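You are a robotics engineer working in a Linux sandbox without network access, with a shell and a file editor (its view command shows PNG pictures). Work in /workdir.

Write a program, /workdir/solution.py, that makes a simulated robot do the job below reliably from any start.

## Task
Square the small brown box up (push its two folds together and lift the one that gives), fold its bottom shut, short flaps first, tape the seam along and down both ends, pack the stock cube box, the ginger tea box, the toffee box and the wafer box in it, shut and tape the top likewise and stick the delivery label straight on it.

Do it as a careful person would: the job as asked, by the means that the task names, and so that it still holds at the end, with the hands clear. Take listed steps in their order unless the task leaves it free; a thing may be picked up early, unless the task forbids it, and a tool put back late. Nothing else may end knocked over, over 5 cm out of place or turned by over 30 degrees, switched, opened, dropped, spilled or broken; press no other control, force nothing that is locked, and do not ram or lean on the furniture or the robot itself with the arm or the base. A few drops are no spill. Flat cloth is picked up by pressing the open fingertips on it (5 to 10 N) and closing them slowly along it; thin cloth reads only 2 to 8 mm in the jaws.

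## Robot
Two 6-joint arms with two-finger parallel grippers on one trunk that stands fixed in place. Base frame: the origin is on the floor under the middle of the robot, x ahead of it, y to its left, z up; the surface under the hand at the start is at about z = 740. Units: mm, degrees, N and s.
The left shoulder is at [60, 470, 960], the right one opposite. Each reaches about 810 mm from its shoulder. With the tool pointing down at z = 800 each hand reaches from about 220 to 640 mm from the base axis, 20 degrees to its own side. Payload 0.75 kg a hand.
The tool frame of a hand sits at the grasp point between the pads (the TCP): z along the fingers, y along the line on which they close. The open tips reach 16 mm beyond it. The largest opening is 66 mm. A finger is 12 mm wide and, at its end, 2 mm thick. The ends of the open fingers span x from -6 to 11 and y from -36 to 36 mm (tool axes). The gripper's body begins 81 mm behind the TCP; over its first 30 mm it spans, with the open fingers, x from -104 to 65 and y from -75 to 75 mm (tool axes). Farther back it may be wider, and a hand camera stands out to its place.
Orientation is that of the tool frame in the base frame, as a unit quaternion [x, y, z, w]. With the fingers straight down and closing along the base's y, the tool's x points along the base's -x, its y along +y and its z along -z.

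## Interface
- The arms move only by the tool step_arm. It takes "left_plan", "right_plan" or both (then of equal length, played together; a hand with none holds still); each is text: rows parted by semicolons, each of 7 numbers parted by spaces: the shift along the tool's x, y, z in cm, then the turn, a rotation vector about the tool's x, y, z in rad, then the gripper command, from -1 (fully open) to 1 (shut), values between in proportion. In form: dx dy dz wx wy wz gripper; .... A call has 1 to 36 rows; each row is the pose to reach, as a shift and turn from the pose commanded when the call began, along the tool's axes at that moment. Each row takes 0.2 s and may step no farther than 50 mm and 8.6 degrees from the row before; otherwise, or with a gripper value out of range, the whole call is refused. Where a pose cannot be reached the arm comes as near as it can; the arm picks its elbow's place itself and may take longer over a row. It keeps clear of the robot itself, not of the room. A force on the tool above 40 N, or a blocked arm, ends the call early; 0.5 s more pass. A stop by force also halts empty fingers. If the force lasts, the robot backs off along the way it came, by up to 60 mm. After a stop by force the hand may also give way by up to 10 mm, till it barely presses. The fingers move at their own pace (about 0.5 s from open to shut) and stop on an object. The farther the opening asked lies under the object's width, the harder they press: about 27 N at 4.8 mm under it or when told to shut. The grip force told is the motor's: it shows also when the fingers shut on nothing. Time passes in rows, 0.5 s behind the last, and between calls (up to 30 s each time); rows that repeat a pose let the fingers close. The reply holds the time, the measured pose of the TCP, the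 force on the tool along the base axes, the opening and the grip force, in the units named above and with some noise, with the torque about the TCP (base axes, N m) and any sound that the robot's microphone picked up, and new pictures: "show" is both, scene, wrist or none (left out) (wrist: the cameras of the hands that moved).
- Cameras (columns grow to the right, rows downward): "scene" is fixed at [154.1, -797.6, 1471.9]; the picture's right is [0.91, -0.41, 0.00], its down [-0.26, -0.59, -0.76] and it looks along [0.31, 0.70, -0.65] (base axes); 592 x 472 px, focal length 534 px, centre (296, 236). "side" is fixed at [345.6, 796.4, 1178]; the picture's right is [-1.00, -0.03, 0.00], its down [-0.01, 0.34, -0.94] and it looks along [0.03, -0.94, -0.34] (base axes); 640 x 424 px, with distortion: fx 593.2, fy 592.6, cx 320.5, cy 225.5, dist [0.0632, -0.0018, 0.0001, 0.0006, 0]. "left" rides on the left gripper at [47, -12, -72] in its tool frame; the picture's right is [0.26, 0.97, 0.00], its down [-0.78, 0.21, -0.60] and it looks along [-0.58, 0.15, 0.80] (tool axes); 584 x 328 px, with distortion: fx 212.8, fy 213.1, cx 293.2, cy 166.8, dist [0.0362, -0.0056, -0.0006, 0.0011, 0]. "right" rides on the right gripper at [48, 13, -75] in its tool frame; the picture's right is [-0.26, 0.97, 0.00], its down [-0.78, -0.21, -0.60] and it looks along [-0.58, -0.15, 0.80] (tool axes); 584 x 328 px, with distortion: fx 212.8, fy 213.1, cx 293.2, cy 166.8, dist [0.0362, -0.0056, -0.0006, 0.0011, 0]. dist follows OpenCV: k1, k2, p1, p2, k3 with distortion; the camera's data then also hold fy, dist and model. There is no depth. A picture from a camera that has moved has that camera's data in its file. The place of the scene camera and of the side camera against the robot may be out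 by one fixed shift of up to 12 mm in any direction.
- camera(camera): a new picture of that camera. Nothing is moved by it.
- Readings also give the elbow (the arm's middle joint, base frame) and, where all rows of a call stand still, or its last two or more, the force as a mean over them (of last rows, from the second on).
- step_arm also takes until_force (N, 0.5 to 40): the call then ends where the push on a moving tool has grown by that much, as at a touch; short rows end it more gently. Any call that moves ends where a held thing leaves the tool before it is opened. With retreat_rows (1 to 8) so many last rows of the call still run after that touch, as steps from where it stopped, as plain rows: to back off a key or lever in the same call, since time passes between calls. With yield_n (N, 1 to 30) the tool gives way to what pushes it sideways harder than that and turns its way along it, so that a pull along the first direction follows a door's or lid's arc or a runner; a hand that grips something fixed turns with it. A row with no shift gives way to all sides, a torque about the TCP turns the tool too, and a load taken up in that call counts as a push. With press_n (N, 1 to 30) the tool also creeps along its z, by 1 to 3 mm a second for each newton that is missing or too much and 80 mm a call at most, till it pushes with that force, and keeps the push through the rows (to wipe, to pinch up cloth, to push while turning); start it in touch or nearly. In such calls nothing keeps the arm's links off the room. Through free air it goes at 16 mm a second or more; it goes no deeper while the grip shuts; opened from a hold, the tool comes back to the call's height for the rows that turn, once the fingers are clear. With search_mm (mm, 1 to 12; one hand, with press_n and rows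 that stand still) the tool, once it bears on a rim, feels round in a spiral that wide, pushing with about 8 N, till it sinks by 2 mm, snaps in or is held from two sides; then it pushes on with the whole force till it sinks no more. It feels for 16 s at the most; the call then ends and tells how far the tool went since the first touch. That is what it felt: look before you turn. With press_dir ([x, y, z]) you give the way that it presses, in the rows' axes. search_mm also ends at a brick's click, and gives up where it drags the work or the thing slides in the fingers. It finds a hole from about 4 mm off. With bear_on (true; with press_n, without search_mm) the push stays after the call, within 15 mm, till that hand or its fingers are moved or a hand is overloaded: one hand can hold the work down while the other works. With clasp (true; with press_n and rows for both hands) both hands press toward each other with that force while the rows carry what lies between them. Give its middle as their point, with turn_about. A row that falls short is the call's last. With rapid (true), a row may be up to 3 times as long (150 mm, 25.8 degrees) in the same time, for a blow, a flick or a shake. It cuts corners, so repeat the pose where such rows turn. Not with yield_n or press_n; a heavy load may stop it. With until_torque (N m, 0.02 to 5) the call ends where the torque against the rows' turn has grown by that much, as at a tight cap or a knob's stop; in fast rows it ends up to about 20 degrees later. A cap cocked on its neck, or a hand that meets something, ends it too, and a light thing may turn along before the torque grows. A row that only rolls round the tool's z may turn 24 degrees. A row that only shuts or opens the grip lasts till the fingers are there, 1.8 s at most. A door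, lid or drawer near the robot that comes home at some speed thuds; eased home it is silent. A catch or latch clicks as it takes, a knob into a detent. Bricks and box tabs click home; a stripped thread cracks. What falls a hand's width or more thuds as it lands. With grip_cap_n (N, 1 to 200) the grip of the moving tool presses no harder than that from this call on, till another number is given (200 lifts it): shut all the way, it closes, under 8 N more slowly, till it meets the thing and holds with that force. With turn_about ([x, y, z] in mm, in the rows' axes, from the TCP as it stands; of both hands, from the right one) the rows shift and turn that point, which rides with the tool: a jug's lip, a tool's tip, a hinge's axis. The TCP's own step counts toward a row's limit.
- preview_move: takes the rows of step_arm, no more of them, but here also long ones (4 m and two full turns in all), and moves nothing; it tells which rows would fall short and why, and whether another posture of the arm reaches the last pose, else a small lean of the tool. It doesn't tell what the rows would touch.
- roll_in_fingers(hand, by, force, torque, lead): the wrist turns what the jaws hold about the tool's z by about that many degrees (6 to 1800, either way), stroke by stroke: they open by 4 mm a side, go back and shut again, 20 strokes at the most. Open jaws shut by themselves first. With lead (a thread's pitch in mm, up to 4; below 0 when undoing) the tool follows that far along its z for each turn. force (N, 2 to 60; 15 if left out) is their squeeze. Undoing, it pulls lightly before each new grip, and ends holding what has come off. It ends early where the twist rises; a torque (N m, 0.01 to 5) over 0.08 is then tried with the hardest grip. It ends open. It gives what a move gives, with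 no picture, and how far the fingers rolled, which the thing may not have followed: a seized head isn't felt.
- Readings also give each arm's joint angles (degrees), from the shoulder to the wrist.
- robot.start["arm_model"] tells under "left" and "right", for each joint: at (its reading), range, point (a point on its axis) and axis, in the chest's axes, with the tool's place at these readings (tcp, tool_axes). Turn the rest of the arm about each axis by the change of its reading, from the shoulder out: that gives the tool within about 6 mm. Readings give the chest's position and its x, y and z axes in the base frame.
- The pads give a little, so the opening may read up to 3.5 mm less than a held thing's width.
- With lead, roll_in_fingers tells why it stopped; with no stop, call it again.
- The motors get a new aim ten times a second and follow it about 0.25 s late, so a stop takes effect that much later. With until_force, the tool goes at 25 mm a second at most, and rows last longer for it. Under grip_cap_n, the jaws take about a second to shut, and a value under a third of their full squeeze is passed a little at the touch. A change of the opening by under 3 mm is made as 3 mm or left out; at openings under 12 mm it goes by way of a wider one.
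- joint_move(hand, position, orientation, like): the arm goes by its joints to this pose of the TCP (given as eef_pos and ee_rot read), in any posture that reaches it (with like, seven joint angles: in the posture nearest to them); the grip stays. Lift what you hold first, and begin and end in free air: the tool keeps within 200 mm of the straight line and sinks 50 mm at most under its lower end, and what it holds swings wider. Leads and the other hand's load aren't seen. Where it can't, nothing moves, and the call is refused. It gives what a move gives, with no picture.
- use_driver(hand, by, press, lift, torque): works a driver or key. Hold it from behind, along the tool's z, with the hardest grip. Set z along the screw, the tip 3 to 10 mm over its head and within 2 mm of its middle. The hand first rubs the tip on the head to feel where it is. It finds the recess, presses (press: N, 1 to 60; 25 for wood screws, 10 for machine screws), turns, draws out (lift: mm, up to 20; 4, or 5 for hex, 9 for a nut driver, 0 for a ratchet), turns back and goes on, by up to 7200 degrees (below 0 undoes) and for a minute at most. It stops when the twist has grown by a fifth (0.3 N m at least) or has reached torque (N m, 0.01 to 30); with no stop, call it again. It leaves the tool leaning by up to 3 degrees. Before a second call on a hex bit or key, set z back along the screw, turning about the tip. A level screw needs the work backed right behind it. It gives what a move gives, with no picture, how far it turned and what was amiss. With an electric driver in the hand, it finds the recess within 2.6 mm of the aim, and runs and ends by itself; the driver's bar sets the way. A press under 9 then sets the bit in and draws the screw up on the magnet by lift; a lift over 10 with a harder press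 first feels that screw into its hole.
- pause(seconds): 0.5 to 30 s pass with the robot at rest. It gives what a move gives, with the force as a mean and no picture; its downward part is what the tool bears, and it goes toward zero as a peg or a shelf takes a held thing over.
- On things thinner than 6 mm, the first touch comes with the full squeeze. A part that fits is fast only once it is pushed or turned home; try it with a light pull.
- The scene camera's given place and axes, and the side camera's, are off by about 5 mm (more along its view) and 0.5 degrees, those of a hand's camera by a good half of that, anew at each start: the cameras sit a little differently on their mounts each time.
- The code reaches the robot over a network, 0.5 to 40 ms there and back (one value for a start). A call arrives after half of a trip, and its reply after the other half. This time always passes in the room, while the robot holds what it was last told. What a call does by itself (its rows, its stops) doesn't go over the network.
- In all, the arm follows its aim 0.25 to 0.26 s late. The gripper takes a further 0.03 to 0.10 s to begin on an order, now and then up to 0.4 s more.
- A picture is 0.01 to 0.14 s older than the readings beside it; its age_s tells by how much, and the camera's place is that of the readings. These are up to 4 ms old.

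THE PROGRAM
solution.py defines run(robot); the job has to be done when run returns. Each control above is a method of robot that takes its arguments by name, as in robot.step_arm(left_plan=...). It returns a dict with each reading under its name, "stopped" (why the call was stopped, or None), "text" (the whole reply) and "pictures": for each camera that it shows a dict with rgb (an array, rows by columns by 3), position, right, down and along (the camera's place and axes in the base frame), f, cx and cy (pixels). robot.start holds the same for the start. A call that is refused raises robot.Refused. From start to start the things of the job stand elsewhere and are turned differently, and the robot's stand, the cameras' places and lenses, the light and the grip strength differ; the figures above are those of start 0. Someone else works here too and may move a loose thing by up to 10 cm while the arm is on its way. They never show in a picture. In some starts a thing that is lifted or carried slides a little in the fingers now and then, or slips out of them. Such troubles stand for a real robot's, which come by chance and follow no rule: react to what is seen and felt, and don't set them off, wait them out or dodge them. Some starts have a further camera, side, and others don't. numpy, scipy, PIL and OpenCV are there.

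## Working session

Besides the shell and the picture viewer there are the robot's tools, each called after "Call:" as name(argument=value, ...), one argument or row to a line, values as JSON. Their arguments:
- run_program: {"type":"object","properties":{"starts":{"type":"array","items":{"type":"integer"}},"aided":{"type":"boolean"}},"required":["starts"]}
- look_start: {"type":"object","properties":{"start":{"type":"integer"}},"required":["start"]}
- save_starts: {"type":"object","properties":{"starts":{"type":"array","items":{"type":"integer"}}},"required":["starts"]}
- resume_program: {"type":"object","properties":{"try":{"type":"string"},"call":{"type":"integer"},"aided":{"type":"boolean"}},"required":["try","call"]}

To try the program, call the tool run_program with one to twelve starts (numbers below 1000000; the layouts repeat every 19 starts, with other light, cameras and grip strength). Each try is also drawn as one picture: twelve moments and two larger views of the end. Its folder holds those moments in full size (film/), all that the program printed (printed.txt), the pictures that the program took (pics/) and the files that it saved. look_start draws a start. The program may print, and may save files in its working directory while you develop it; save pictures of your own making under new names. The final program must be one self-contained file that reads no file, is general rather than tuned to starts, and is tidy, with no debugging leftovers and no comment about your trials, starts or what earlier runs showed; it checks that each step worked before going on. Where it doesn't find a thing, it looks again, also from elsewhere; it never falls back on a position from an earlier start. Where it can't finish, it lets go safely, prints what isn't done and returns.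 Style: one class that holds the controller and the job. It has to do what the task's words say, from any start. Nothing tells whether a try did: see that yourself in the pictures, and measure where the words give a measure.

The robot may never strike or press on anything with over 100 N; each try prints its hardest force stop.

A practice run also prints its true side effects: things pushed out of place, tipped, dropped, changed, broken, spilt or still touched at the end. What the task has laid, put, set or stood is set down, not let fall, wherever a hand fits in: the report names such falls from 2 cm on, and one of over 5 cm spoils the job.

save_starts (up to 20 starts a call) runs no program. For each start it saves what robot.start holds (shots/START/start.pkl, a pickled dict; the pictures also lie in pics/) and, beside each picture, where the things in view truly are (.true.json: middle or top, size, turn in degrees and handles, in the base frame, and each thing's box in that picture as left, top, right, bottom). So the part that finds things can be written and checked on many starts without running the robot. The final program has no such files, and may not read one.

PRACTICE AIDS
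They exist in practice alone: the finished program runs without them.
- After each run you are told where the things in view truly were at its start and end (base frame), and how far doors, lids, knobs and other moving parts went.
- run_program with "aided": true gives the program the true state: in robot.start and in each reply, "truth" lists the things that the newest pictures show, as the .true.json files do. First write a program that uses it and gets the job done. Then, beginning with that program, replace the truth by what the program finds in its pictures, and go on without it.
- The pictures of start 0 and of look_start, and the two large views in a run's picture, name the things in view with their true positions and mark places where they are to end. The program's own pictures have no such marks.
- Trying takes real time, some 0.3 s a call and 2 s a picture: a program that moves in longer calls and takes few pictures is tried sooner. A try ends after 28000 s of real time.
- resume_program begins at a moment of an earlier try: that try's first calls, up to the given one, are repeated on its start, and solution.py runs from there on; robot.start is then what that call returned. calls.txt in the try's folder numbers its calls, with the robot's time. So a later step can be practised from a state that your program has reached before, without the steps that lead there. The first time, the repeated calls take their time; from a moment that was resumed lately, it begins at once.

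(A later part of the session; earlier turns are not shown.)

```bash
cd /workdir && cat src/c_ctrl.py
```

```text
BEST, GOOD, WORST = 27, 8, -25
PACKING_GRIPS = [(pitch / 4 - 2, pitch, 0, side) for pitch in (8, 15) for side in (1, -1)]
SHIFTING_GRIPS = [(abs(pitch) / 8 + abs(roll) / 1.5, pitch, roll, side) for pitch in (0, 12, -12, 24, -24, 36)
                  for roll in (0, 9, -9, 17, -17, 23, -23, 28, -28) for side in (1, -1)]
LEVEL_GRIPS = [grip for grip in SHIFTING_GRIPS if abs(grip[2]) < 12]


def least(merits):
    """The least of some merits; once one is hopeless, the rest are not worked out."""
    found = BEST
    for merit in merits:
        found = min(found, merit)
        if found < WORST:
            break
    return found


def crossing(a, b):
    """The corners of a joint path from a to b. Where the wrist comes straight, no other joint moves."""
    if a[4] * b[4] >= 0:
        return [a, b]
    straight = a + (b - a) * a[4] / (a[4] - b[4])
    return [a, *[straight + np.sign(a[4]) * bend * np.eye(6)[4] for bend in (.16, .035, -.095, -.16)], b]


class Packer:
    """The two arms, what is known of the table, and the job."""

    def __init__(self, robot):
        self.robot = robot
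        self.reading = robot.start
        self.random = np.random.default_rng(0)
        # Calibration: joint offsets, shift of the arm's base, pose of the camera on the hand.
        self.offset = {h: np.zeros(6) for h in SIDE}
        self.base = {h: np.zeros(3) for h in SIDE}
        self.mount = dict(MOUNT)
        self.cast = {}
        self.dazzled = {h for h in SIDE if np.percentile(robot.start['pictures'][h]['rgb'], 65) > 230}
        # Control: wanted joint readings, their last direction, a correction, and the pose last commanded.
        self.wanted = {h: self.joints(h) for h in SIDE}
        self.way = {h: np.zeros(6) for h in SIDE}
        self.trim = {h: np.zeros(6) for h in SIDE}
        self.load = {h: np.zeros(4) for h in SIDE}
        self.command = {h: forward(h, q - lag(h, q, 0, self.load[h])) for h, q in self.wanted.items()}
        self.opening = {h: OPEN for h in SIDE}
        self.adrift = set()
        # The room: each thing's numbers and blocks, balls round what each hand holds, and the hands that are at work.
        self.known = {}
        self.stance = 'flat'
        self.table = None
        self.solids = {'stand': [block(pose(), [-200, -800, 700], [STAND, 800, 836])],
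                       'shoulders': [block(pose(p), [-90, -90, -150], [ahead, 90, top])
                                     for p in SHOULDER.values() for ahead, top in ((80, 50), (108, -70))]}
        self.held = {h: np.zeros((0, 4)) for h in SIDE}
        self.holding = {}
        self.busy = set()
        self.heard = ''
        # The job: the places of box, gun and label, how gun and label are held, what is packed and what has fallen.
        self.bench = self.filling = self.gun_home = self.laid = self.grip = self.pinch = None
        self.seat = np.zeros(5)
        self.packed, self.dropped = {}, {}
        self.setbacks = 0

    # -------------------------------------------------------------- where the arms are

    def joints(self, hand):
        return np.radians(np.delete(self.reading[hand + '_joint angles'], 2))

    def tool(self, hand, q):
        return shifted(forward(hand, q + self.offset[hand]), self.base[hand])

    def at(self, hand):
        return self.tool(hand, self.joints(hand))

    def aim(self, hand):
        return self.tool(hand, self.wanted[hand])

    def pressing(self, hand, direction):
        """How far a hand is held back from its aim: about 2 mm for each newton."""
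        return (self.aim(hand) - self.at(hand))[:3, 3] @ direction

    def postures(self, hand, T):
        found = [q - self.offset[hand] for q in inverse(hand, shifted(T, -self.base[hand]))]
        return [q for q in found if (q > JOINT_LOW).all() and (q < JOINT_HIGH).all()]

    def balls(self, hand, path, opening=None, held=None):
        """Centres (postures x balls x 3) and radii of the balls round an arm, its hand and its load."""
        if opening is None:
            opening = self.reading[hand + '_width'] if hand in self.holding else self.opening[hand]
        points, _, R = chain(hand, np.atleast_2d(path) + self.offset[hand])
        points = points + self.base[hand]
        local = np.vstack([hand_balls(hand, opening), self.held[hand] if held is None else held])
        share = np.linspace(.15, 1, 6)[:, None]
        fore = points[:, 4:5] + share * (points[:, 2:3] - points[:, 4:5])
        centres = points[:, 5:6] + local[:, :3] @ R.transpose(0, 2, 1)
        return np.concatenate([centres, fore], 1), np.r_[local[:, 3], [36] * 6]

    def obstacles(self, ignore=()):
        return [solid for name in self.solids if name not in ignore for solid in self.solids[name]]

    def arm_gap(self, hand, path):
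        """For each posture, the distance to the other arm."""
        (centres, radii), (theirs, sizes) = self.balls(hand, path), self.balls(OTHER[hand], self.wanted[OTHER[hand]])
        square = (centres ** 2).sum(-1)[..., None] + (theirs[0] ** 2).sum(-1) - 2 * centres @ theirs[0].T
        return ((np.sqrt(np.maximum(square, 0)) - sizes).min(-1) - radii).min(1)

    def clearance(self, hand, path, ignore=(), opening=None, held=None):
        """For each posture, the least distance to the table, the things on it and the other arm."""
        centres, radii = self.balls(hand, path, opening, held)
        room = np.full(centres.shape[:2], 999.0) if 'table' in ignore else centres[..., 2] - TABLE
        for solid in self.obstacles(ignore):
            room = np.minimum(room, block_distance(centres, solid))
        room = (room - radii).min(1)
        return room if 'arm' in ignore else np.minimum(room, self.arm_gap(hand, path) - 15)

    # -------------------------------------------------------------- planning

    def follow(self, hand, q, poses, counts):
        """The joint path from q along straight lines through poses, or None if the arm cannot follow."""
        path, start = [q], self.tool(hand, q)
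        for T, count in zip(poses, counts):
            done, step = 0.0, 1 / count
            while done < 1 - 1e-9:
                found = self.postures(hand, between(start, T, min(1, done + step)))
                found = [f for f in found if np.abs(f - path[-1]).max() < .25]
                if found:
                    path.append(found[0])
                    done, step = done + step, min(2 * step, 1 / count)
                elif step * count > .2:
                    step /= 2
                else:
                    return None
            start = T

    @staticmethod
    def counts(start, poses, mm, deg):
        steps = [apart(A, B) for A, B in zip([start] + poses, poses)]
        return [max(1, math.ceil(max(far / mm, turn / deg))) for far, turn in steps]

    def ways(self, hand, poses):
        """The joint paths, one for each posture of the wrist that can do it, through these poses."""
        counts = self.counts(poses[0], poses[1:], 30, 7)
        paths = [self.follow(hand, q, poses[1:], counts) for q in self.postures(hand, poses[0])]
        return [p for p in paths if p is not None]

    @staticmethod
    def ease(path):
        """Degrees to spare along a path: to the joint ends, a stretched elbow and a straight wrist."""
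        return math.degrees(min((path - JOINT_LOW).min(), (JOINT_HIGH - path).min(), path[:, 2].min() - .4,
                                np.abs(path[:, 4]).min() + .05))

    def rate(self, hand, poses, ignore=(), opening=None, held=None, load=None):
        """The merit (BEST at most) of the best joint path through poses, and that path."""
        best = (-999, None)
        for path in self.ways(hand, poses):
            spare = STRENGTH - burden(hand, path, self.load[hand] if load is None else load)[:, 1].max()
            ease, room = min(self.ease(path), 10 * spare), self.clearance(hand, path, (*ignore, 'arm'), opening, held).min()
            merit = min(ease, 15) + min(room, 12) + 4 * min(ease - 4, 0) + 4 * min(room - 1, 0)
            merit -= .3 * np.abs(path[0] - self.wanted[hand]).sum()
            best = max(best, (merit, path), key=lambda r: r[0])
        return best

    @staticmethod
    def best(options, merit):
        """Of options (cost, ...), the one whose merit less its cost is greatest, without its cost; and its merit."""
        score, found = -9999, (None, -999)
        for cost, *option in sorted(options, key=lambda o: o[0]):
            if score >= BEST - 2 - cost:
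                break
            value = merit(*option)
            if value - cost > score:
                score, found = value - cost, (option, value)
        return found

    def choose(self, hand, script, options, ignore=(), opening=None):
        """The poses that a script gives for the best of its options, and their merit."""
        option, merit = self.best(options, lambda *o: self.rate(hand, script(*o), ignore, opening)[0])
        return script(*option), merit

    def route(self, hand, start, goal):
        """Corners of a joint path between two postures that keeps clear of everything and spares load and shoulder.

        What the hand holds stays over the table.
        """
        ends, scale = np.array([start, goal]), np.array([500, 500, 400, 200, 250, 120])
        at_ends, margin = self.clearance(hand, ends), 22

        def length(a, b):
            return np.linalg.norm((a - b) * scale, axis=-1)

        def lever(path):
            return np.abs(np.cross(self.load[hand][:3], chain(hand, path)[2][:, 2])[:, 1]).max()

        def strain(path):
            return burden(hand, path, self.load[hand])[:, 1].max()

        def overhang(path):
            x, y, _ = chain(hand, path)[0][:, 5].T
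            return max(self.table[0] + 45 - x.min(), y.max() + 45 - self.table[1], 0) if hand in self.holding else 0

        def free(a, b):
            path = np.vstack([np.linspace(c, d, int(length(c, d) / 12) + 2) for c, d in itertools.pairwise(crossing(a, b))])
            if lever(path) > max(lever(ends) + 1, 16) or strain(path) > max(strain(ends) + .05, STRENGTH - 1) \
                    or overhang(path) > overhang(ends) + 3 + 30 * (22 - margin):
                return False
            needed = np.minimum((at_ends - 2 + margin / 150 * length(path[:, None], ends)).min(1), margin)
            return (self.clearance(hand, path) >= needed).all()

        if free(start, goal):
            return [start, goal]
        trees = [[[start]], [[goal]]]
        for attempt in range(1600):
            mine, theirs, margin = trees[attempt % 2], trees[1 - attempt % 2], min(22, 28 - attempt / 70)
            branch = mine[self.random.integers(len(mine))]
            new = branch[-1] + self.random.uniform(0, .4) * (theirs[0][0] - branch[-1])
            new = new + (self.random.normal(size=6) - [0, 1, .5, 0, 0, 0]) * self.random.uniform(20, 110) / scale
            new = np.clip(new, np.maximum(JOINT_LOW, [-1, -.9, .5, -9, -9, -9]), np.minimum(JOINT_HIGH, [1.8, 9, 2.7, 9, 9, 9]))
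            if abs(new[4]) < .2 or not free(branch[-1], new):
                continue
            mine.append(branch + [new])
            nearest = min(theirs, key=lambda b: length(b[-1], new) * self.random.uniform(.6, 1))
            if free(new, nearest[-1]):
                corners = (mine[-1] + nearest[::-1])[::1 - 2 * (attempt % 2)]
                short = [0]
                while short[-1] < len(corners) - 1:
                    short.append(next(k for k in range(len(corners) - 1, short[-1], -1)
                                      if k == short[-1] + 1 or free(corners[short[-1]], corners[k])))
                return [corners[k] for k in short]
        raise RuntimeError('the %s arm has no free way' % hand)

    # -------------------------------------------------------------- moving

    def call(self, control, **arguments):
        reply = getattr(self.robot, control)(**arguments)
        if 'clock' in reply:
            self.reading = reply
        self.heard += ''.join(line for line in reply['text'].split('\n') if line.startswith('heard'))
        return reply

    def play(self, paths, **options):
        """Plays joint paths of equal length, aiming past sag and friction, and tells whether the arms kept to them.

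        After a mere jolt it goes on.
        """
        first = stops = 0
        while first < len(next(iter(paths.values()))):
            plans = {hand + '_plan': self.rows(hand, path[first:first + 36]) for hand, path in paths.items()}
            reply = self.call('step_arm', **plans, **options)
            if not reply['stopped'] and 'out of reach' not in reply['text']:
                first, paths = first + 36, {hand: self.as_gone(hand, path) for hand, path in paths.items()}
                continue
            jolt = re.search(r'row (\d+).*(held thing left|passed its limit)', reply['text'])
            first, stops = first + (int(jolt[1]) - 1 if jolt else 0), stops + 1
            harmless = jolt and stops < 3 and all(not self.lost(hand) and apart(self.at(hand), self.tool(hand, path[first]))[0] < 30
                                                  for hand, path in paths.items())
            for hand in paths:
                q = self.wanted[hand] = self.joints(hand)
                self.command[hand] = forward(hand, q - .5 * lag(hand, q, 0, self.load[hand]))
                self.way[hand], self.trim[hand] = np.zeros(6), np.zeros(6)
            for hand in SIDE:
                self.anchor(hand)
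            if not reply['stopped']:
                return False
            if not harmless:
                raise RuntimeError('a move was %s' % reply['stopped'])
        return True

    def as_gone(self, hand, path):
        """A nearly straight wrist may bend the other way instead of rolling round. Then the path goes on that way."""
        rolled = (self.joints(hand) - self.wanted[hand]) * [0, 0, 0, 1, 0, 1]
        if abs(rolled[3]) > np.pi / 2:
            *path, self.wanted[hand] = np.array([*path, self.wanted[hand]]) * [1, 1, 1, 1, -1, 1] + np.pi * np.sign(rolled)
        return path

    def anchor(self, hand):
        """Rows build on the last command, which a stop leaves in doubt: this sets it outright, where the robot allows it."""
        aim = self.wanted[hand] + self.trim[hand] - lag(hand, self.wanted[hand], self.way[hand], self.load[hand])
        T = forward(hand, aim)
        try:
            self.call('joint_move', hand=hand, position=T[:3, 3].tolist(), like=np.insert(np.degrees(aim), 2, 0).tolist(),
                      orientation=Rotation.from_matrix(T[:3, :3]).as_quat().tolist())
            self.command[hand] = T
            self.adrift.discard(hand)
        except self.robot.Refused:
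            self.adrift.add(hand)

    def rows(self, hand, path):
        origin, rows = inv(self.command[hand]), []
        for q in path:
            self.way[hand] = np.clip(self.way[hand] + np.degrees(q - self.wanted[hand]) / .1, -1, 1)
            self.wanted[hand] = q
            self.trim[hand] = self.trim[hand] * (self.trim[hand] * self.way[hand] > 0)
            aim = forward(hand, q + self.trim[hand] - lag(hand, q, self.way[hand], self.load[hand]))
            far, turn = apart(self.command[hand], aim)
            self.command[hand] = between(self.command[hand], aim, 1 / max(far / 49, turn / 8.4, 1))
            step = origin @ self.command[hand]
            row = [*step[:3, 3] / 10, *rotvec(step[:3, :3]), 1 if hand in self.holding else 1 - 2 * self.opening[hand] / OPEN]
            rows.append(' '.join('%.6f' % v for v in row))
        return ';'.join(rows)

    def move(self, targets, mm=24, deg=5, **options):
        """Moves hands along straight lines, each to a pose or through a list of poses, mm and deg a row."""
        targets = {h: [T] if isinstance(T, np.ndarray) else list(T) for h, T in targets.items()}
        counts = np.max([self.counts(self.aim(h), T, mm, deg) for h, T in targets.items()], 0)
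        paths = {h: [self.wanted[h]] for h in targets}
        for leg, count in enumerate(counts):
            for count in (count, 2 * count, 4 * count):
                legs = {h: self.follow(h, paths[h][-1], [T[leg]], [count]) for h, T in targets.items()}
                if any(p is None for p in legs.values()):
                    raise RuntimeError('a move is out of reach')
                if len({len(p) for p in legs.values()}) == 1:
                    break
            for hand, path in legs.items():
                paths[hand] += list(path[1:]) + [path[-1]] * (max(map(len, legs.values())) - len(path))
        if not self.play({h: p[1:] for h, p in paths.items()}, **options):
            raise RuntimeError('an arm could not follow')

    def travel(self, hand, goal, tries=3):
        """Takes an arm round whatever is in its way to a posture, more slowly if it carries something.

        With a load that would tip, the wrist changes sides where the forearm is level.
        """
        self.trim[hand], ends, path = np.zeros(6), [self.wanted[hand], goal], []
        if self.load[hand][:3].any() and ends[0][4] * goal[4] < 0:
            ends[1:1] = [np.r_[.3, -.35, 2.15, np.sign(q[3:5]) * [1.57, .2], .5 - 1.57 * np.sign(q[3])] for q in ends]
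        stops = [q for a, b in zip(ends[::2], ends[1::2]) for q in self.route(hand, a, b)]
        for a, b in [leg for pair in itertools.pairwise(stops) for leg in itertools.pairwise(crossing(*pair))]:
            poses = [forward(hand, q) for q in np.linspace(a, b, 13)]
            far, turn = 12 * np.max([apart(*pair) for pair in itertools.pairwise(poses)], 0)
            count = math.ceil(max(far / 36, turn / 6.8, np.abs(a - b).max() / .2, .5) / (.65 if hand in self.holding else 1))
            shares = (.3, *range(1, count), count - .3) if np.delete(a - b, 4).any() else ()
            path += [a + (b - a) * k / count for k in (*shares, count)]
        if not self.play({hand: path + [goal]}) or not np.allclose(self.wanted[hand], goal):
            if tries == 1:
                raise RuntimeError('the %s arm could not follow' % hand)
            self.travel(hand, goal, tries - 1)
        elif hand in self.adrift:
            self.anchor(hand)

    def go_to_any(self, hand, postures, plain=0):
        """Travels to the nearest of some postures; plain is how much it counts that the forearm is not rolled."""
        self.travel(hand, min(postures, key=lambda q: np.abs(q - self.wanted[hand]).sum() + plain * abs(q[3])))

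    def park(self, hand):
        rest = pose([300, 450 * SIDE[hand], 1090], rot(EY, -25) @ DOWN)
        self.go_to_any(hand, [q for roll in range(0, 360, 45) for q in self.postures(hand, rest @ pose(R=rot(UP, roll)))])

    def reach(self, hand, poses, ignore=()):
        """Travels to the first of some poses, in the posture from which the rest are best followed."""
        merit, path = self.rate(hand, poses, ignore)
        if merit < WORST:
            raise RuntimeError('the %s hand cannot get at its work' % hand)
        if OTHER[hand] not in self.busy and self.arm_gap(hand, path).min() < 50:
            self.park(OTHER[hand])
        self.travel(hand, path[0])

    def settle(self, *hands):
        """Makes up for what friction still holds the joints back."""
        for hand in hands:
            error = self.wanted[hand] - self.joints(hand)
            self.trim[hand] = self.trim[hand] + np.where(error * self.way[hand] > 0, error, 0)
        self.play({h: [self.wanted[h]] for h in hands})

    def bear(self, hand, force):
        """Lowers a hand until it bears down with this force, and gives how far. Near its shoulder the arm is stiffer."""
        step = max(1.2, (np.linalg.norm((self.aim(hand)[:3, 3] - SHOULDER[hand])[:2]) / 300) ** 2)
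        for count in range(1, 16):
            self.move({hand: shifted(self.aim(hand), -step * UP)})
            if self.reading[hand + '_contact_force'][2] > force:
                return count * step
        raise RuntimeError('the %s hand finds nothing to bear on' % hand)

    def jaws(self, hand, opening, rows=2, **options):
        self.opening[hand] = opening
        self.play({hand: [self.wanted[hand]] * rows}, **options)
        return self.reading[hand + '_width']
```

```bash
cd /workdir && cat src/d_look.py src/e_find.py src/f_carry.py
```

```text
    # -------------------------------------------------------------- looking

    def viewpoints(self, hand, target, distance, slant, ignore=(), headings=(0, 360), below=-17, count=300):
        """Postures from which the hand's camera has a free sight of a point, so many degrees below its axis."""
        found, chance, solids = [], self.random.uniform, self.obstacles(ignore)
        theirs, sizes = self.balls(OTHER[hand], self.wanted[OTHER[hand]])
        for _ in range(count):
            along = lean(rot(UP, chance(*headings)) @ EX, chance(*slant))
            eye = target - chance(*distance) * along
            camera = pose(eye, rot(along, chance(0, 360)) @ axes(along, x=EX) @ rot(EX, below))
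            postures = [q for q in self.postures(hand, camera @ inv(self.mount[hand])) if self.ease(q[None]) > 10 and abs(q[4]) > .35]
            sight = np.linspace(eye, target - 70 * along, 12)
            if postures and (np.linalg.norm(sight[:, None] - theirs, axis=2) - sizes).min() > 30 \
                    and all(block_distance(sight, solid).min() > 15 for solid in solids):
                found += postures
        found = np.reshape(found, (-1, 6))
        return found[(self.clearance(hand, found, opening=OPEN) > 35) & (found[:, 2] < 2.5)] if len(found) else found

    def picture(self, hand):
        """A view from a hand's camera: straightened, sorted by colour, with the arms marked as hiding it."""
        shot = self.call('camera', camera=hand)['pictures'][hand]
        view = dict(hand=hand, joints=self.joints(hand), focus=np.array([shot['f'], shot.get('fy', shot['f'])]),
                    centre=np.array([shot['cx'], shot['cy']]) - .5)
        lens = np.vstack([np.column_stack([np.diag(view['focus']), view['centre']]), UP])
        rgb = cv2.undistort(shot['rgb'], lens, np.array(shot.get('dist', [0] * 5), float)).astype(np.float32)
        colours = view['colours'] = classify(rgb, self.cast.setdefault(hand, colour_cast(rgb)), hand in self.dazzled)
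        fingers = np.vstack([(FINGER + [0, self.reading[hand + '_width'] / 2, 0]) * [1, s, 1] for s in (1, -1)])
        fingers = outline(view, project(view, self.mount[hand], fingers), np.arange(len(fingers)).reshape(2, -1))[0]
        other, (height, width) = OTHER[hand], colours.shape
        centres, radii = self.balls(other, self.joints(other), held=np.zeros((0, 4)))
        centres = apply(inv(self.camera(view)), centres[0])
        sight = rays(view, np.stack(np.meshgrid(np.arange(1.5, width, 4), np.arange(1.5, height, 4)), -1))
        beside = np.sqrt(np.abs((centres ** 2).sum(1) - np.maximum(sight @ centres.T, 0) ** 2)) - radii
        beside = cv2.resize(beside.min(-1), (width, height))
        plain = grown(~grown(~np.isin(colours, [COLOURS.index('grey'), COLOURS.index('dark')]) & (fingers == 0), 2), 3)
        vivid = np.isin(colours, [COLOURS.index(name) for name in ('yellow', 'green', 'red', 'blue')])
        hidden = ~vivid & ((fingers > 0) | (beside < -2)) | plain & (grown(fingers, 20) | (beside < 30))
        colours[hidden | grown(rgb.max(-1) == 0, 2)] = COLOURS.index('hidden')
        return dict(view, logs=np.log(cv2.GaussianBlur(rgb, (0, 0), 1) + 12), layers=[*cv2.split(chroma(rgb, .4)), rgb[..., 1] / 500])

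    def camera(self, view):
        return self.tool(view['hand'], view['joints']) @ self.mount[view['hand']]

    def shows(self, view, points, colours):
        """For each of some points, whether a view has one of these colours there."""
        pixels = project(view, self.camera(view), points).T[::-1]
        found = map_coordinates(view['colours'], pixels, order=0, cval=COLOURS.index('hidden'))
        return np.isin(found, [COLOURS.index(colour) for colour in colours.split()])

    def drawn(self, views, model):
        """The pixels of a model's corners in each view, and for each look the rows of its shapes."""
        shapes = [shape for look in model for shape in model[look]]
        rows = iter(np.split(np.arange(sum(map(len, shapes))), np.cumsum([len(shape) for shape in shapes])))
        pixels = np.array([project(view, self.camera(view), np.vstack(shapes)) for view in views])
        return pixels, {look: [next(rows) for _ in model[look]] for look in model}

    def cover(self, views, model):
        """The sum of the evidence that a model covers."""
        pixels, groups = self.drawn(views, model)
        total = 0
        for (view, seen), look in itertools.product(zip(views, pixels), groups):
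            mask = outline(view, seen, groups[look])[0]
            total += cv2.mean(evidence(view, look), mask)[0] * cv2.countNonZero(mask)
        return total

    def search(self, views, model, guesses, steps):
        """The parameters, climbed to from the best of some guesses, with which a model covers most evidence.

        Those from the fifth on are the angles of flaps, which may hardly show: they change only for a clear gain.
        """
        def worth(x):
            return self.cover(views, model(x)) - np.minimum(40 * np.abs(x - guesses[0])[4:], 350).sum()
        results = []
        for score, x in sorted(((worth(x), x) for x in guesses), key=lambda r: -r[0])[:3]:
            for scale in (1, .5, .25, .12):
                before = None
                while before != score:
                    before = score
                    for step in np.vstack([np.diag(steps), -np.diag(steps)]) * scale:
                        trial = worth(x + step) if step.any() else score
                        if trial > score + 2:
                            score, x = trial, x + step
            results.append((score, np.array(x, float)))
        return max(results, key=lambda r: r[0])[1]

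    def refine(self, views, model, x, spread, prior=None, widths=(10, 6, 3, 2)):
        """Fits a model's outline to the edges in the views.

        Gives its numbers, for each view how many edge points it hit and sought, and how unsure each number is.
        """
        prior = x if prior is None else prior
        for width in widths:
            pixels, groups = self.drawn(views, model(x))
            slopes = np.stack([self.drawn(views, model(x + d))[0] - pixels for d in .01 * np.eye(len(x))], -1) / .01
            found = [(k, *edges(view, look, pixels[k], groups[look], width))
                     for k, view in enumerate(views) for look in groups]
            misses = np.concatenate([A @ pixels[k].ravel() - b for k, A, b, _ in found])
            J = np.vstack([A @ slopes[k].reshape(-1, len(x)) for k, A, _, _ in found])
            step, stiff = np.zeros(len(x)), (max(width / 3, 1) / np.array(spread, float)) ** 2
            for scale in (1, .5, .3, .25, .25):
                weighted = J.T / (1 + ((misses + J @ step) / (scale * width)) ** 2)
                step = -np.linalg.solve(weighted @ J + np.diag(stiff), weighted @ misses + stiff * (x - prior))
            x = x + step
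        owners = np.concatenate([[k] * len(b) for k, _, b, _ in found]).astype(int)
        hits = np.bincount(owners, np.abs(misses + J @ step) < 1.5, len(views))
        sought = np.bincount([k for k, *_ in found], [sought for *_, sought in found])
        return x, hits, sought, np.sqrt(np.diag(np.linalg.inv(weighted @ J + np.diag(stiff))))

    def blobs(self, views, look, height, low, high):
        """Where patches of a look lie at some height, within these bounds of x and y."""
        found = []
        for view in views:
            camera = self.camera(view)
            _, _, stats, middles = cv2.connectedComponentsWithStats(cv2.erode((evidence(view, look) > 0).astype(np.uint8), None))
            for sight in rays(view, middles[1:][stats[1:, 4] > 40]) @ camera[:3, :3].T:
                point = (camera[:3, 3] + sight * (height - camera[2, 3]) / min(sight[2], -.01))[:2]
                if (point > low).all() and (point < high).all():
                    found.append(point)
        return found

    # -------------------------------------------------------------- finding things

    def note(self, name, x):
        """Keeps what is known of a thing; the box is one thing in whichever stance."""
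        self.known[name] = np.array(x, float)
        if name in STANCES:
            self.stance = name
        self.solids['box' if name in STANCES else name] = THINGS[name]['solids'](self.known[name])

    def fit(self, views, name, guesses, loosely=False):
        """A thing's numbers as some views show them, and whether its outline matches them well.

        Fitted loosely, the box's flaps may be far from where they were.
        """
        model, spread = THINGS[name]['model'], np.array(THINGS[name]['spread'])
        x = self.search(views, model, guesses, np.r_[20, 20, 10, np.where(spread[3:] > (2 if loosely else 10), 24, 0)])
        x, hits, sought, doubt = self.refine(views, model, x, spread)
        return x, hits.sum() > max(.5 * sought.sum(), 12) and doubt[:3].max() < 2

    def spot(self, views, name, low, high, headings, extras=()):
        """Guesses at a thing's numbers, from the patches of its colour between two corners of the table."""
        patches = self.blobs(views, THINGS[name]['look'], THINGS[name]['height'], low, high)
        guesses = [np.r_[p, a, extras] for p in patches for a in headings]
        if name == 'tape gun':
            return [np.r_[apply(gun_pose(x), -ROLL - 34 * EY * (round(x[3]) == 1))[:2], x[2:]] for x in guesses]
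        return guesses

    def see(self, hand, name, here=False, otherwise=None):
        """Finds a thing anew with a hand's camera: from where that is, if here, and else or then from elsewhere.

        For the box, otherwise gives the angles that some flaps have if they are not as they should be.
        """
        kind, before, views, fallen = THINGS[name], self.known[name], [], name in self.dropped and not here
        x = before
        for attempt in range(4):
            wider = 60 * attempt + 140 * fallen
            if attempt or not here:
                if attempt > 1 and OTHER[hand] not in self.busy:
                    self.park(OTHER[hand])
                fan = 22 + 15 * attempt if name in BOX_HEIGHT else 180
                places = self.viewpoints(hand, np.r_[x[:2], kind['height']], np.add(kind['distance'], [140 * fallen, wider]),
                                         np.add(kind['slant'], [0, 5 * attempt]),
                                         ('box' if name in (*STANCES, 'label') else name,),
                                         heading(x[:2] - SHOULDER[hand][:2]) + np.array([-fan, fan]))
                places = [q for q in places if all(apart(self.tool(hand, q), self.tool(hand, view['joints']))[1] > 35
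                                                   for view in views)]
                if not places:
                    continue
                self.opening[hand] = OPEN
                self.go_to_any(hand, places, 4 * (name in STANCES))
            views = views[-1:] + [self.picture(hand)]
            turns = (0, 45, 90, 135) if name in GOODS else before[2] + np.arange(-20, 340 if fallen else 21, 20)
            area = before[:2] + np.array([[-1], [1]]) * (130 + wider + 100 * fallen)
            rests = range(kind['rests'] if attempt or fallen else 0) or [before[3:]]
            guesses = [before] + [guess for rest in rests for guess in self.spot(views, name, *area, turns, rest)]
            guesses += [with_flaps(guess, otherwise) for guess in guesses if otherwise]
            x, sure = self.fit(views, name, guesses, attempt > 1)
            if sure:
                self.note(name, x)
                return x
        raise RuntimeError('the %s is not to be seen' % ('box' if name in STANCES else name))

    def unmoved(self, hand, name):
        """Whether, seen from where a hand is, a thing still stands where it was found."""
        kind, before = THINGS[name], self.known[name]
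        x, hits, sought, _ = self.refine([self.picture(hand)], kind['model'], before, np.minimum(kind['spread'], 4),
                                         widths=(16, 8, 4, 3))
        return hits[0] >= .3 * sought[0] - 3 and np.linalg.norm(x[:2] - before[:2]) < (16 if name in STANCES else 8)

    def adjust(self, views, x, widths):
        """Fits the flat carton's place and the errors of both arms and their cameras to views of the carton."""
        def model(x):
            for hand, errors in zip(SIDE, x[3:].reshape(2, 15)):
                self.offset[hand], self.base[hand] = np.radians(errors[:6]), errors[6:9]
                self.mount[hand] = shifted(MOUNT[hand], errors[9:12]) @ pose(R=cv2.Rodrigues(np.radians(errors[12:]))[0])
            return flat_model(x)
        spread = [1e4] * 3 + [.8, .8, .8, 3, 3, 3, 12, 5, 5, 5, 4, 4, .3, .3, .3] * 2
        x, hits, sought, _ = self.refine(views, model, x, spread, np.r_[x[:3], np.zeros(30)], widths)
        model(x)
        return x, hits / np.maximum(sought, 1)

    def overview(self, shift):
        """Pictures of the whole table from both hands, high above it."""
        def above(hand, pitch):
            R = rot(EY, -pitch) @ rot(UP, -15 * SIDE[hand]) @ DOWN
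            return pose([310 + 2 * pitch, 230 * SIDE[hand] - 100 + shift, 1110], R)
        views = []
        for hand in sorted(SIDE, key=lambda h: -self.arm_gap(h, self.postures(h, above(h, -5))[0])[0]):
            self.reach(hand, [above(hand, -5), above(hand, 15)])
        for pitch in (-5, 15):
            self.move({hand: [above(hand, pitch)] * 2 for hand in SIDE})
            views += [self.picture(hand) for hand in SIDE]
        return views

    def tour(self, hand, target, count=7):
        """Pictures of a point from postures that differ as much as they can."""
        places, chosen, views = self.viewpoints(hand, target, (200, 430), (0, 55), ('unseen',), count=1200), [self.wanted[hand]], []
        for _ in range(min(count, len(places))):
            chosen.append(places[np.linalg.norm((places[:, None] - chosen) * [2, 2, 2, 1, 1.5, .7], axis=2).min(1).argmax()])
        chosen = chosen[1:]
        while chosen:
            self.travel(hand, chosen.pop(np.argmin([np.abs(q - self.wanted[hand]).sum() for q in chosen])))
            views.append(self.picture(hand))
        return views

    def table_edges(self, views):
        """How near to the robot and how far to the left the table top reaches."""
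        grid = np.mgrid[150:700:5, -600:560:5, TABLE:TABLE + 1].reshape(3, -1).T
        top = grid[sum(self.shows(view, grid, 'table') - .6 * ~self.shows(view, grid, 'hidden') for view in views) > 0]
        return np.percentile(top[:, 0], 1), np.percentile(top[:, 1], 99)

    def survey(self):
        """Calibrates both arms on the flat carton's outline, and finds everything on the table."""
        self.solids['unseen'] = [block(pose(), [STAND, -800, 700], [900, 600, 830]), block(pose(), [640, -800, 700], [900, 600, 1050])]
        views = self.overview(self.random.uniform(-60, 60) if self.cast else 0)
        guesses = self.spot(views, 'flat', (120, -600), (680, 100), range(-135, -40, 30))
        if not guesses:
            raise RuntimeError('the flat box is not to be seen')
        x = np.r_[self.search(views, flat_model, guesses, [24, 24, 12]), np.zeros(30)]
        x, _ = self.adjust(views, x, (40, 30, 20, 10, 5, 3))
        for hand in SIDE:
            self.park(OTHER[hand])
            views += self.tour(hand, apply(lying(x), [-60 * SIDE[hand], 0, 0]))
        x, shares = self.adjust(views, x, (30, 20, 10, 5, 3, 2, 2))
        if np.sort(shares)[2] < .45:
            raise RuntimeError('the pictures of the flat box do not agree')
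        self.note('flat', x[:3])
        if self.dazzled == {'left'}:
            views[:4] = views[1:4:2] + self.overview(250)[1::2]
        self.table = self.table_edges(views[:4])
        self.find_things(views)
        del self.solids['unseen']

    def find_things(self, views):
        """Finds the things round the carton: of the patches that have a thing's colour, one that also has its outline."""
        areas = {'tape gun': ((200, -850), (780, -200), (-30, 0, 30, 60), 0),
                 'feeder': ((380, -150), (780, self.table[1]), (-30, 0, 30)),
                 'leaflet': ((550, -750), (1100, 250), (-30, 0, 30)),
                 **{name: ((170, -220), (740, 480), (0, 45, 90, 135), 0) for name in GOODS}}
        for name, area in areas.items():
            guesses, model = self.spot(views[:4], name, *area), feeder_model if name == 'feeder' else THINGS[name]['model']
            fits = []
            while guesses and len(fits) < 4 and not any(sure for _, sure in fits):
                rough = self.search(views[:4], model, guesses, np.r_[24, 24, 12, np.zeros(len(guesses[0]) - 3)])
                fits.append(self.fit(views, name, [rough]))
                guesses = [guess for guess in guesses if math.dist(guess[:2], rough[:2]) > 120 and name != 'leaflet']
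            if fits:
                self.note(name, max(fits, key=lambda fit: fit[1])[0])
            elif name != 'leaflet':
                raise RuntimeError('the %s is not to be seen' % name)

    # -------------------------------------------------------------- carrying things

    def take(self, hand, name, script, options, width, opening, force):
        """Closes a hand on a thing, the best way that a script gives, and gives the option for that way.

        A way goes down to the grip in three poses; the fourth is where the thing would be put back.
        """
        def plan():
            option, _ = self.best(options, lambda *o: self.rate(hand, script(*o), (name, 'table'), opening)[0])
            self.reach(hand, script(*option), (name, 'table'))
            return option, script(*option)
        for _ in range(5):
            self.opening[hand], before = opening, self.known[name]
            plan()
            change = self.see(hand, name, here=True) - before
            if abs(change[3]) > .5:
                raise RuntimeError('the %s has tipped over' % name)
            if np.linalg.norm(change[:2]) > 15:
                continue
            self.opening[hand] = opening
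            option, way = plan()
            self.move({hand: way[1]}, mm=16)
            self.settle(hand)
            if self.unmoved(hand, name):
                self.move({hand: way[2]}, mm=8)
                if -5 < self.jaws(hand, 0, rows=6, grip_cap_n=force) - width < 9:
                    self.holding[hand] = (name, way, opening, width)
                    del self.solids[name]
                    return option
                self.jaws(hand, opening, grip_cap_n=200)
            self.move({hand: way[1::-1]}, mm=16)
        raise RuntimeError('the fingers missed the %s' % name)

    def put(self, hand, way, opening, into=None):
        """Sets what a hand holds down at the end of a way, and goes back along it."""
        self.reach(hand, way, ('table',))
        if into and not self.unmoved(hand, into):
            raise RuntimeError('the box has been moved')
        self.move({hand: way[1:-1]}, mm=14)
        self.settle(hand)
        self.move({hand: way[-1]}, mm=6)
        self.unload(hand)
        self.jaws(hand, opening, rows=3)
        self.move({hand: way[1::-1] if into else descent(way[-1])[0]}, mm=14, grip_cap_n=200)

    def lost(self, hand):
        return hand in self.holding and self.reading[hand + '_width'] < self.holding[hand][3] - 7

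    def unload(self, hand):
        self.load[hand], self.held[hand] = np.zeros(4), np.zeros((0, 4))
        return self.holding.pop(hand)[0]

    def put_back(self, hand):
        name, way, opening, _ = self.holding[hand]
        self.put(hand, way[:2:-1], opening)
        self.note(name, self.known[name])

    def draw(self, hand, name, script, options, *grasp):
        """Draws a thing over the table, to a place that comes first in each of a script's options."""
        place, *_ = self.take(hand, name, script, options, *grasp)
        _, way, *grasp = self.holding[hand]
        self.known[name], self.holding[hand] = place, (name, way[:3] + way[-1:], *grasp)
        self.move({hand: way[3:]}, mm=7, deg=3)
        self.put_back(hand)
        self.see(hand, name, here=True)

    def drag(self, name, point, pull, turns, force, slants=(6,)):
        """Draws a thing over the table by bearing on it with the shut right hand."""
        options = [(abs(slant) / 4, turn, slant) for turn in turns for slant in slants]
        way, _ = self.choose('right', partial(dragging, point, pull), options, (name, 'table'), 0)
        self.opening['right'] = 0
        self.reach('right', way, (name, 'table'))
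        self.move({'right': way[1]}, mm=12)
        self.move({'right': [shifted(way[2], -(force and self.bear('right', force)) * UP), way[3]]}, mm=6)

    def grip_for(self, hand, name, solid, grips):
        """The best of some grips on one of the goods, and its merit."""
        return self.best(grips, lambda *grip: self.rate(hand, goods_picking(solid, *grip), (name, 'table'), OPEN)[0])

    def lift_goods(self, hand, name, grips):
        """Picks up one of the goods, and gives the tool's pose in its frame."""
        def script(*grip):
            return goods_picking(self.solids[name][0], *grip)
        half = self.solids[name][0][1]
        pitch, _, side = self.take(hand, name, script, grips, 2 * half[1] - 1, OPEN, 6)
        grip = shifted(goods_grip(half, pitch, 0, side), (self.at(hand) - self.aim(hand))[2, 3] * UP)
        self.load[hand] = GOODS_LOAD
        self.held[hand] = np.array([[*apply(inv(grip), [x, 0, 0]), half[2]] for x in (-24, 0, 24)])
        self.move({hand: self.holding[hand][1][4:]}, mm=14)
        return grip

    def handy(self, name, x):
        """The merit of the right hand's grip for packing one of the goods that lies at x."""
        return self.grip_for('right', name, goods_solids(name, x)[0], PACKING_GRIPS)[1]

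    def free_spots(self, name):
        spots = [np.r_[x, y, turn, self.known[name][3]] for y in np.arange(-40, self.table[1] - 50, 40)
                 for x in np.arange(max(self.table[0] + 38, 265), 510, 45) for turn in range(-165, 180, 45)]
        return [x for x in spots if gap(goods_solids(name, x)[0], self.obstacles((name,))) > 25]

    def draw_goods(self, name, free=lambda x: True):
        """Draws one of the goods nearer, best to a free spot, if it can only be gripped askew, or else not at all."""
        def script(x, *grip):
            return goods_picking(self.solids[name][0], *grip)[:3] + goods_picking(goods_solids(name, x)[0], *grip)[2:3]

        def liftable(x):
            return max(self.grip_for(hand, name, goods_solids(name, x)[0], LEVEL_GRIPS)[1] for hand in SIDE)

        def merits(x):
            for share in (1, .5):
                yield 3 * gap(goods_solids(name, start + share * (x - start))[0], self.obstacles((name,))) - 45 * share
            if gripped:
                yield self.rate(hand, script(x, *grips[hand][0]), (name, 'table'), OPEN)[0] + 15
            yield liftable(x) - 12 * (not free(x))
        start, (solid,) = self.known[name], self.solids[name]
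        if liftable(start) >= 0:
            return
        grips = {hand: self.grip_for(hand, name, solid, SHIFTING_GRIPS) for hand in SIDE}
        hand = max(SIDE, key=lambda h: grips[h][1])
        gripped = grips[hand][1] > -12
        across, turns = (range(-40, 81, 40), range(-75, 76, 25)) if gripped else (range(-40, 161, 40), [0])
        places = [start + [*shift, 0] for shift in itertools.product(range(-120, 41, 40), across, turns)]
        (place,), _ = self.best([(math.dist(x[:2], (430, 60)) / 20 + abs(x[2] - start[2]) / 15, x) for x in places],
                                lambda x: least(merits(x)))
        if gripped:
            self.draw(hand, name, script, [(cost, place, *grip) for cost, *grip in SHIFTING_GRIPS], 2 * solid[1][1], OPEN, 6)
        else:
            top = np.r_[self.see('right', name)[:2], TABLE + 2 * solid[1][2] + 4]
            self.drag(name, top, np.r_[place[:2] - top[:2], 0], range(-180, 180, 30), 6, (20, 32, 44, -20, -32, -44))
            self.note(name, place)
            self.see('right', name)

    def shift_goods(self, name, spots):
        """Sets one of the goods on one of some spots, best where the right hand can take it, and tells whether it could."""
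        def spot_for(hand, grip):
            def merit(x):
                way = descent(goods_solids(name, x)[0][0] @ grip)
                found = self.rate(hand, way, (name, 'table'), OPEN, load=GOODS_LOAD)[0]
                return found if found < WORST else found + np.clip(self.handy(name, x) - 20, -12, 0)
            return self.best([(abs(x[1]) / 100 + max(self.table[0] + 75 - x[0], 0) / 8, x) for x in spots], merit)
        self.draw_goods(name)
        solid, = self.solids[name]
        grips = {hand: self.grip_for(hand, name, solid, SHIFTING_GRIPS) for hand in SIDE}
        merits = {hand: merit - abs(roll) / 1.5 + 4 * SIDE[hand] for hand, ((pitch, roll, side), merit) in grips.items()
                  if merit > WORST and spot_for(hand, goods_grip(solid[1], pitch, 0, side))[1] > -12}
        if not merits:
            return False
        hand = max(merits, key=merits.get)
        grip = self.lift_goods(hand, name, SHIFTING_GRIPS)
        (spot,), _ = spot_for(hand, grip)
        self.put(hand, descent(goods_solids(name, spot)[0][0] @ grip), OPEN)
        self.note(name, spot)
        return True

    def choose_both(self, script, options, openings, ignore=()):
        """The ways that a script gives the two hands for the best of its options, and their merit."""
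        option, merit = self.best(options, lambda *o: least(self.rate(hand, script(hand, *o), ('box', *ignore), opening)[0]
                                                            for hand, opening in zip(SIDE, openings)))
        return {hand: script(hand, *option) for hand in SIDE}, merit

    def together(self, ways, openings, ignore=('box',)):
        """Takes both hands to the beginnings of their ways."""
        for hand, opening in zip(SIDE, openings):
            self.opening[hand] = opening
            self.reach(hand, ways[hand], ignore)
            self.busy.add(hand)
        self.busy.clear()

    def both(self, ways, first, last, mm):
        self.move({hand: ways[hand][first:last + 1] for hand in SIDE}, mm=mm, deg=6)
```

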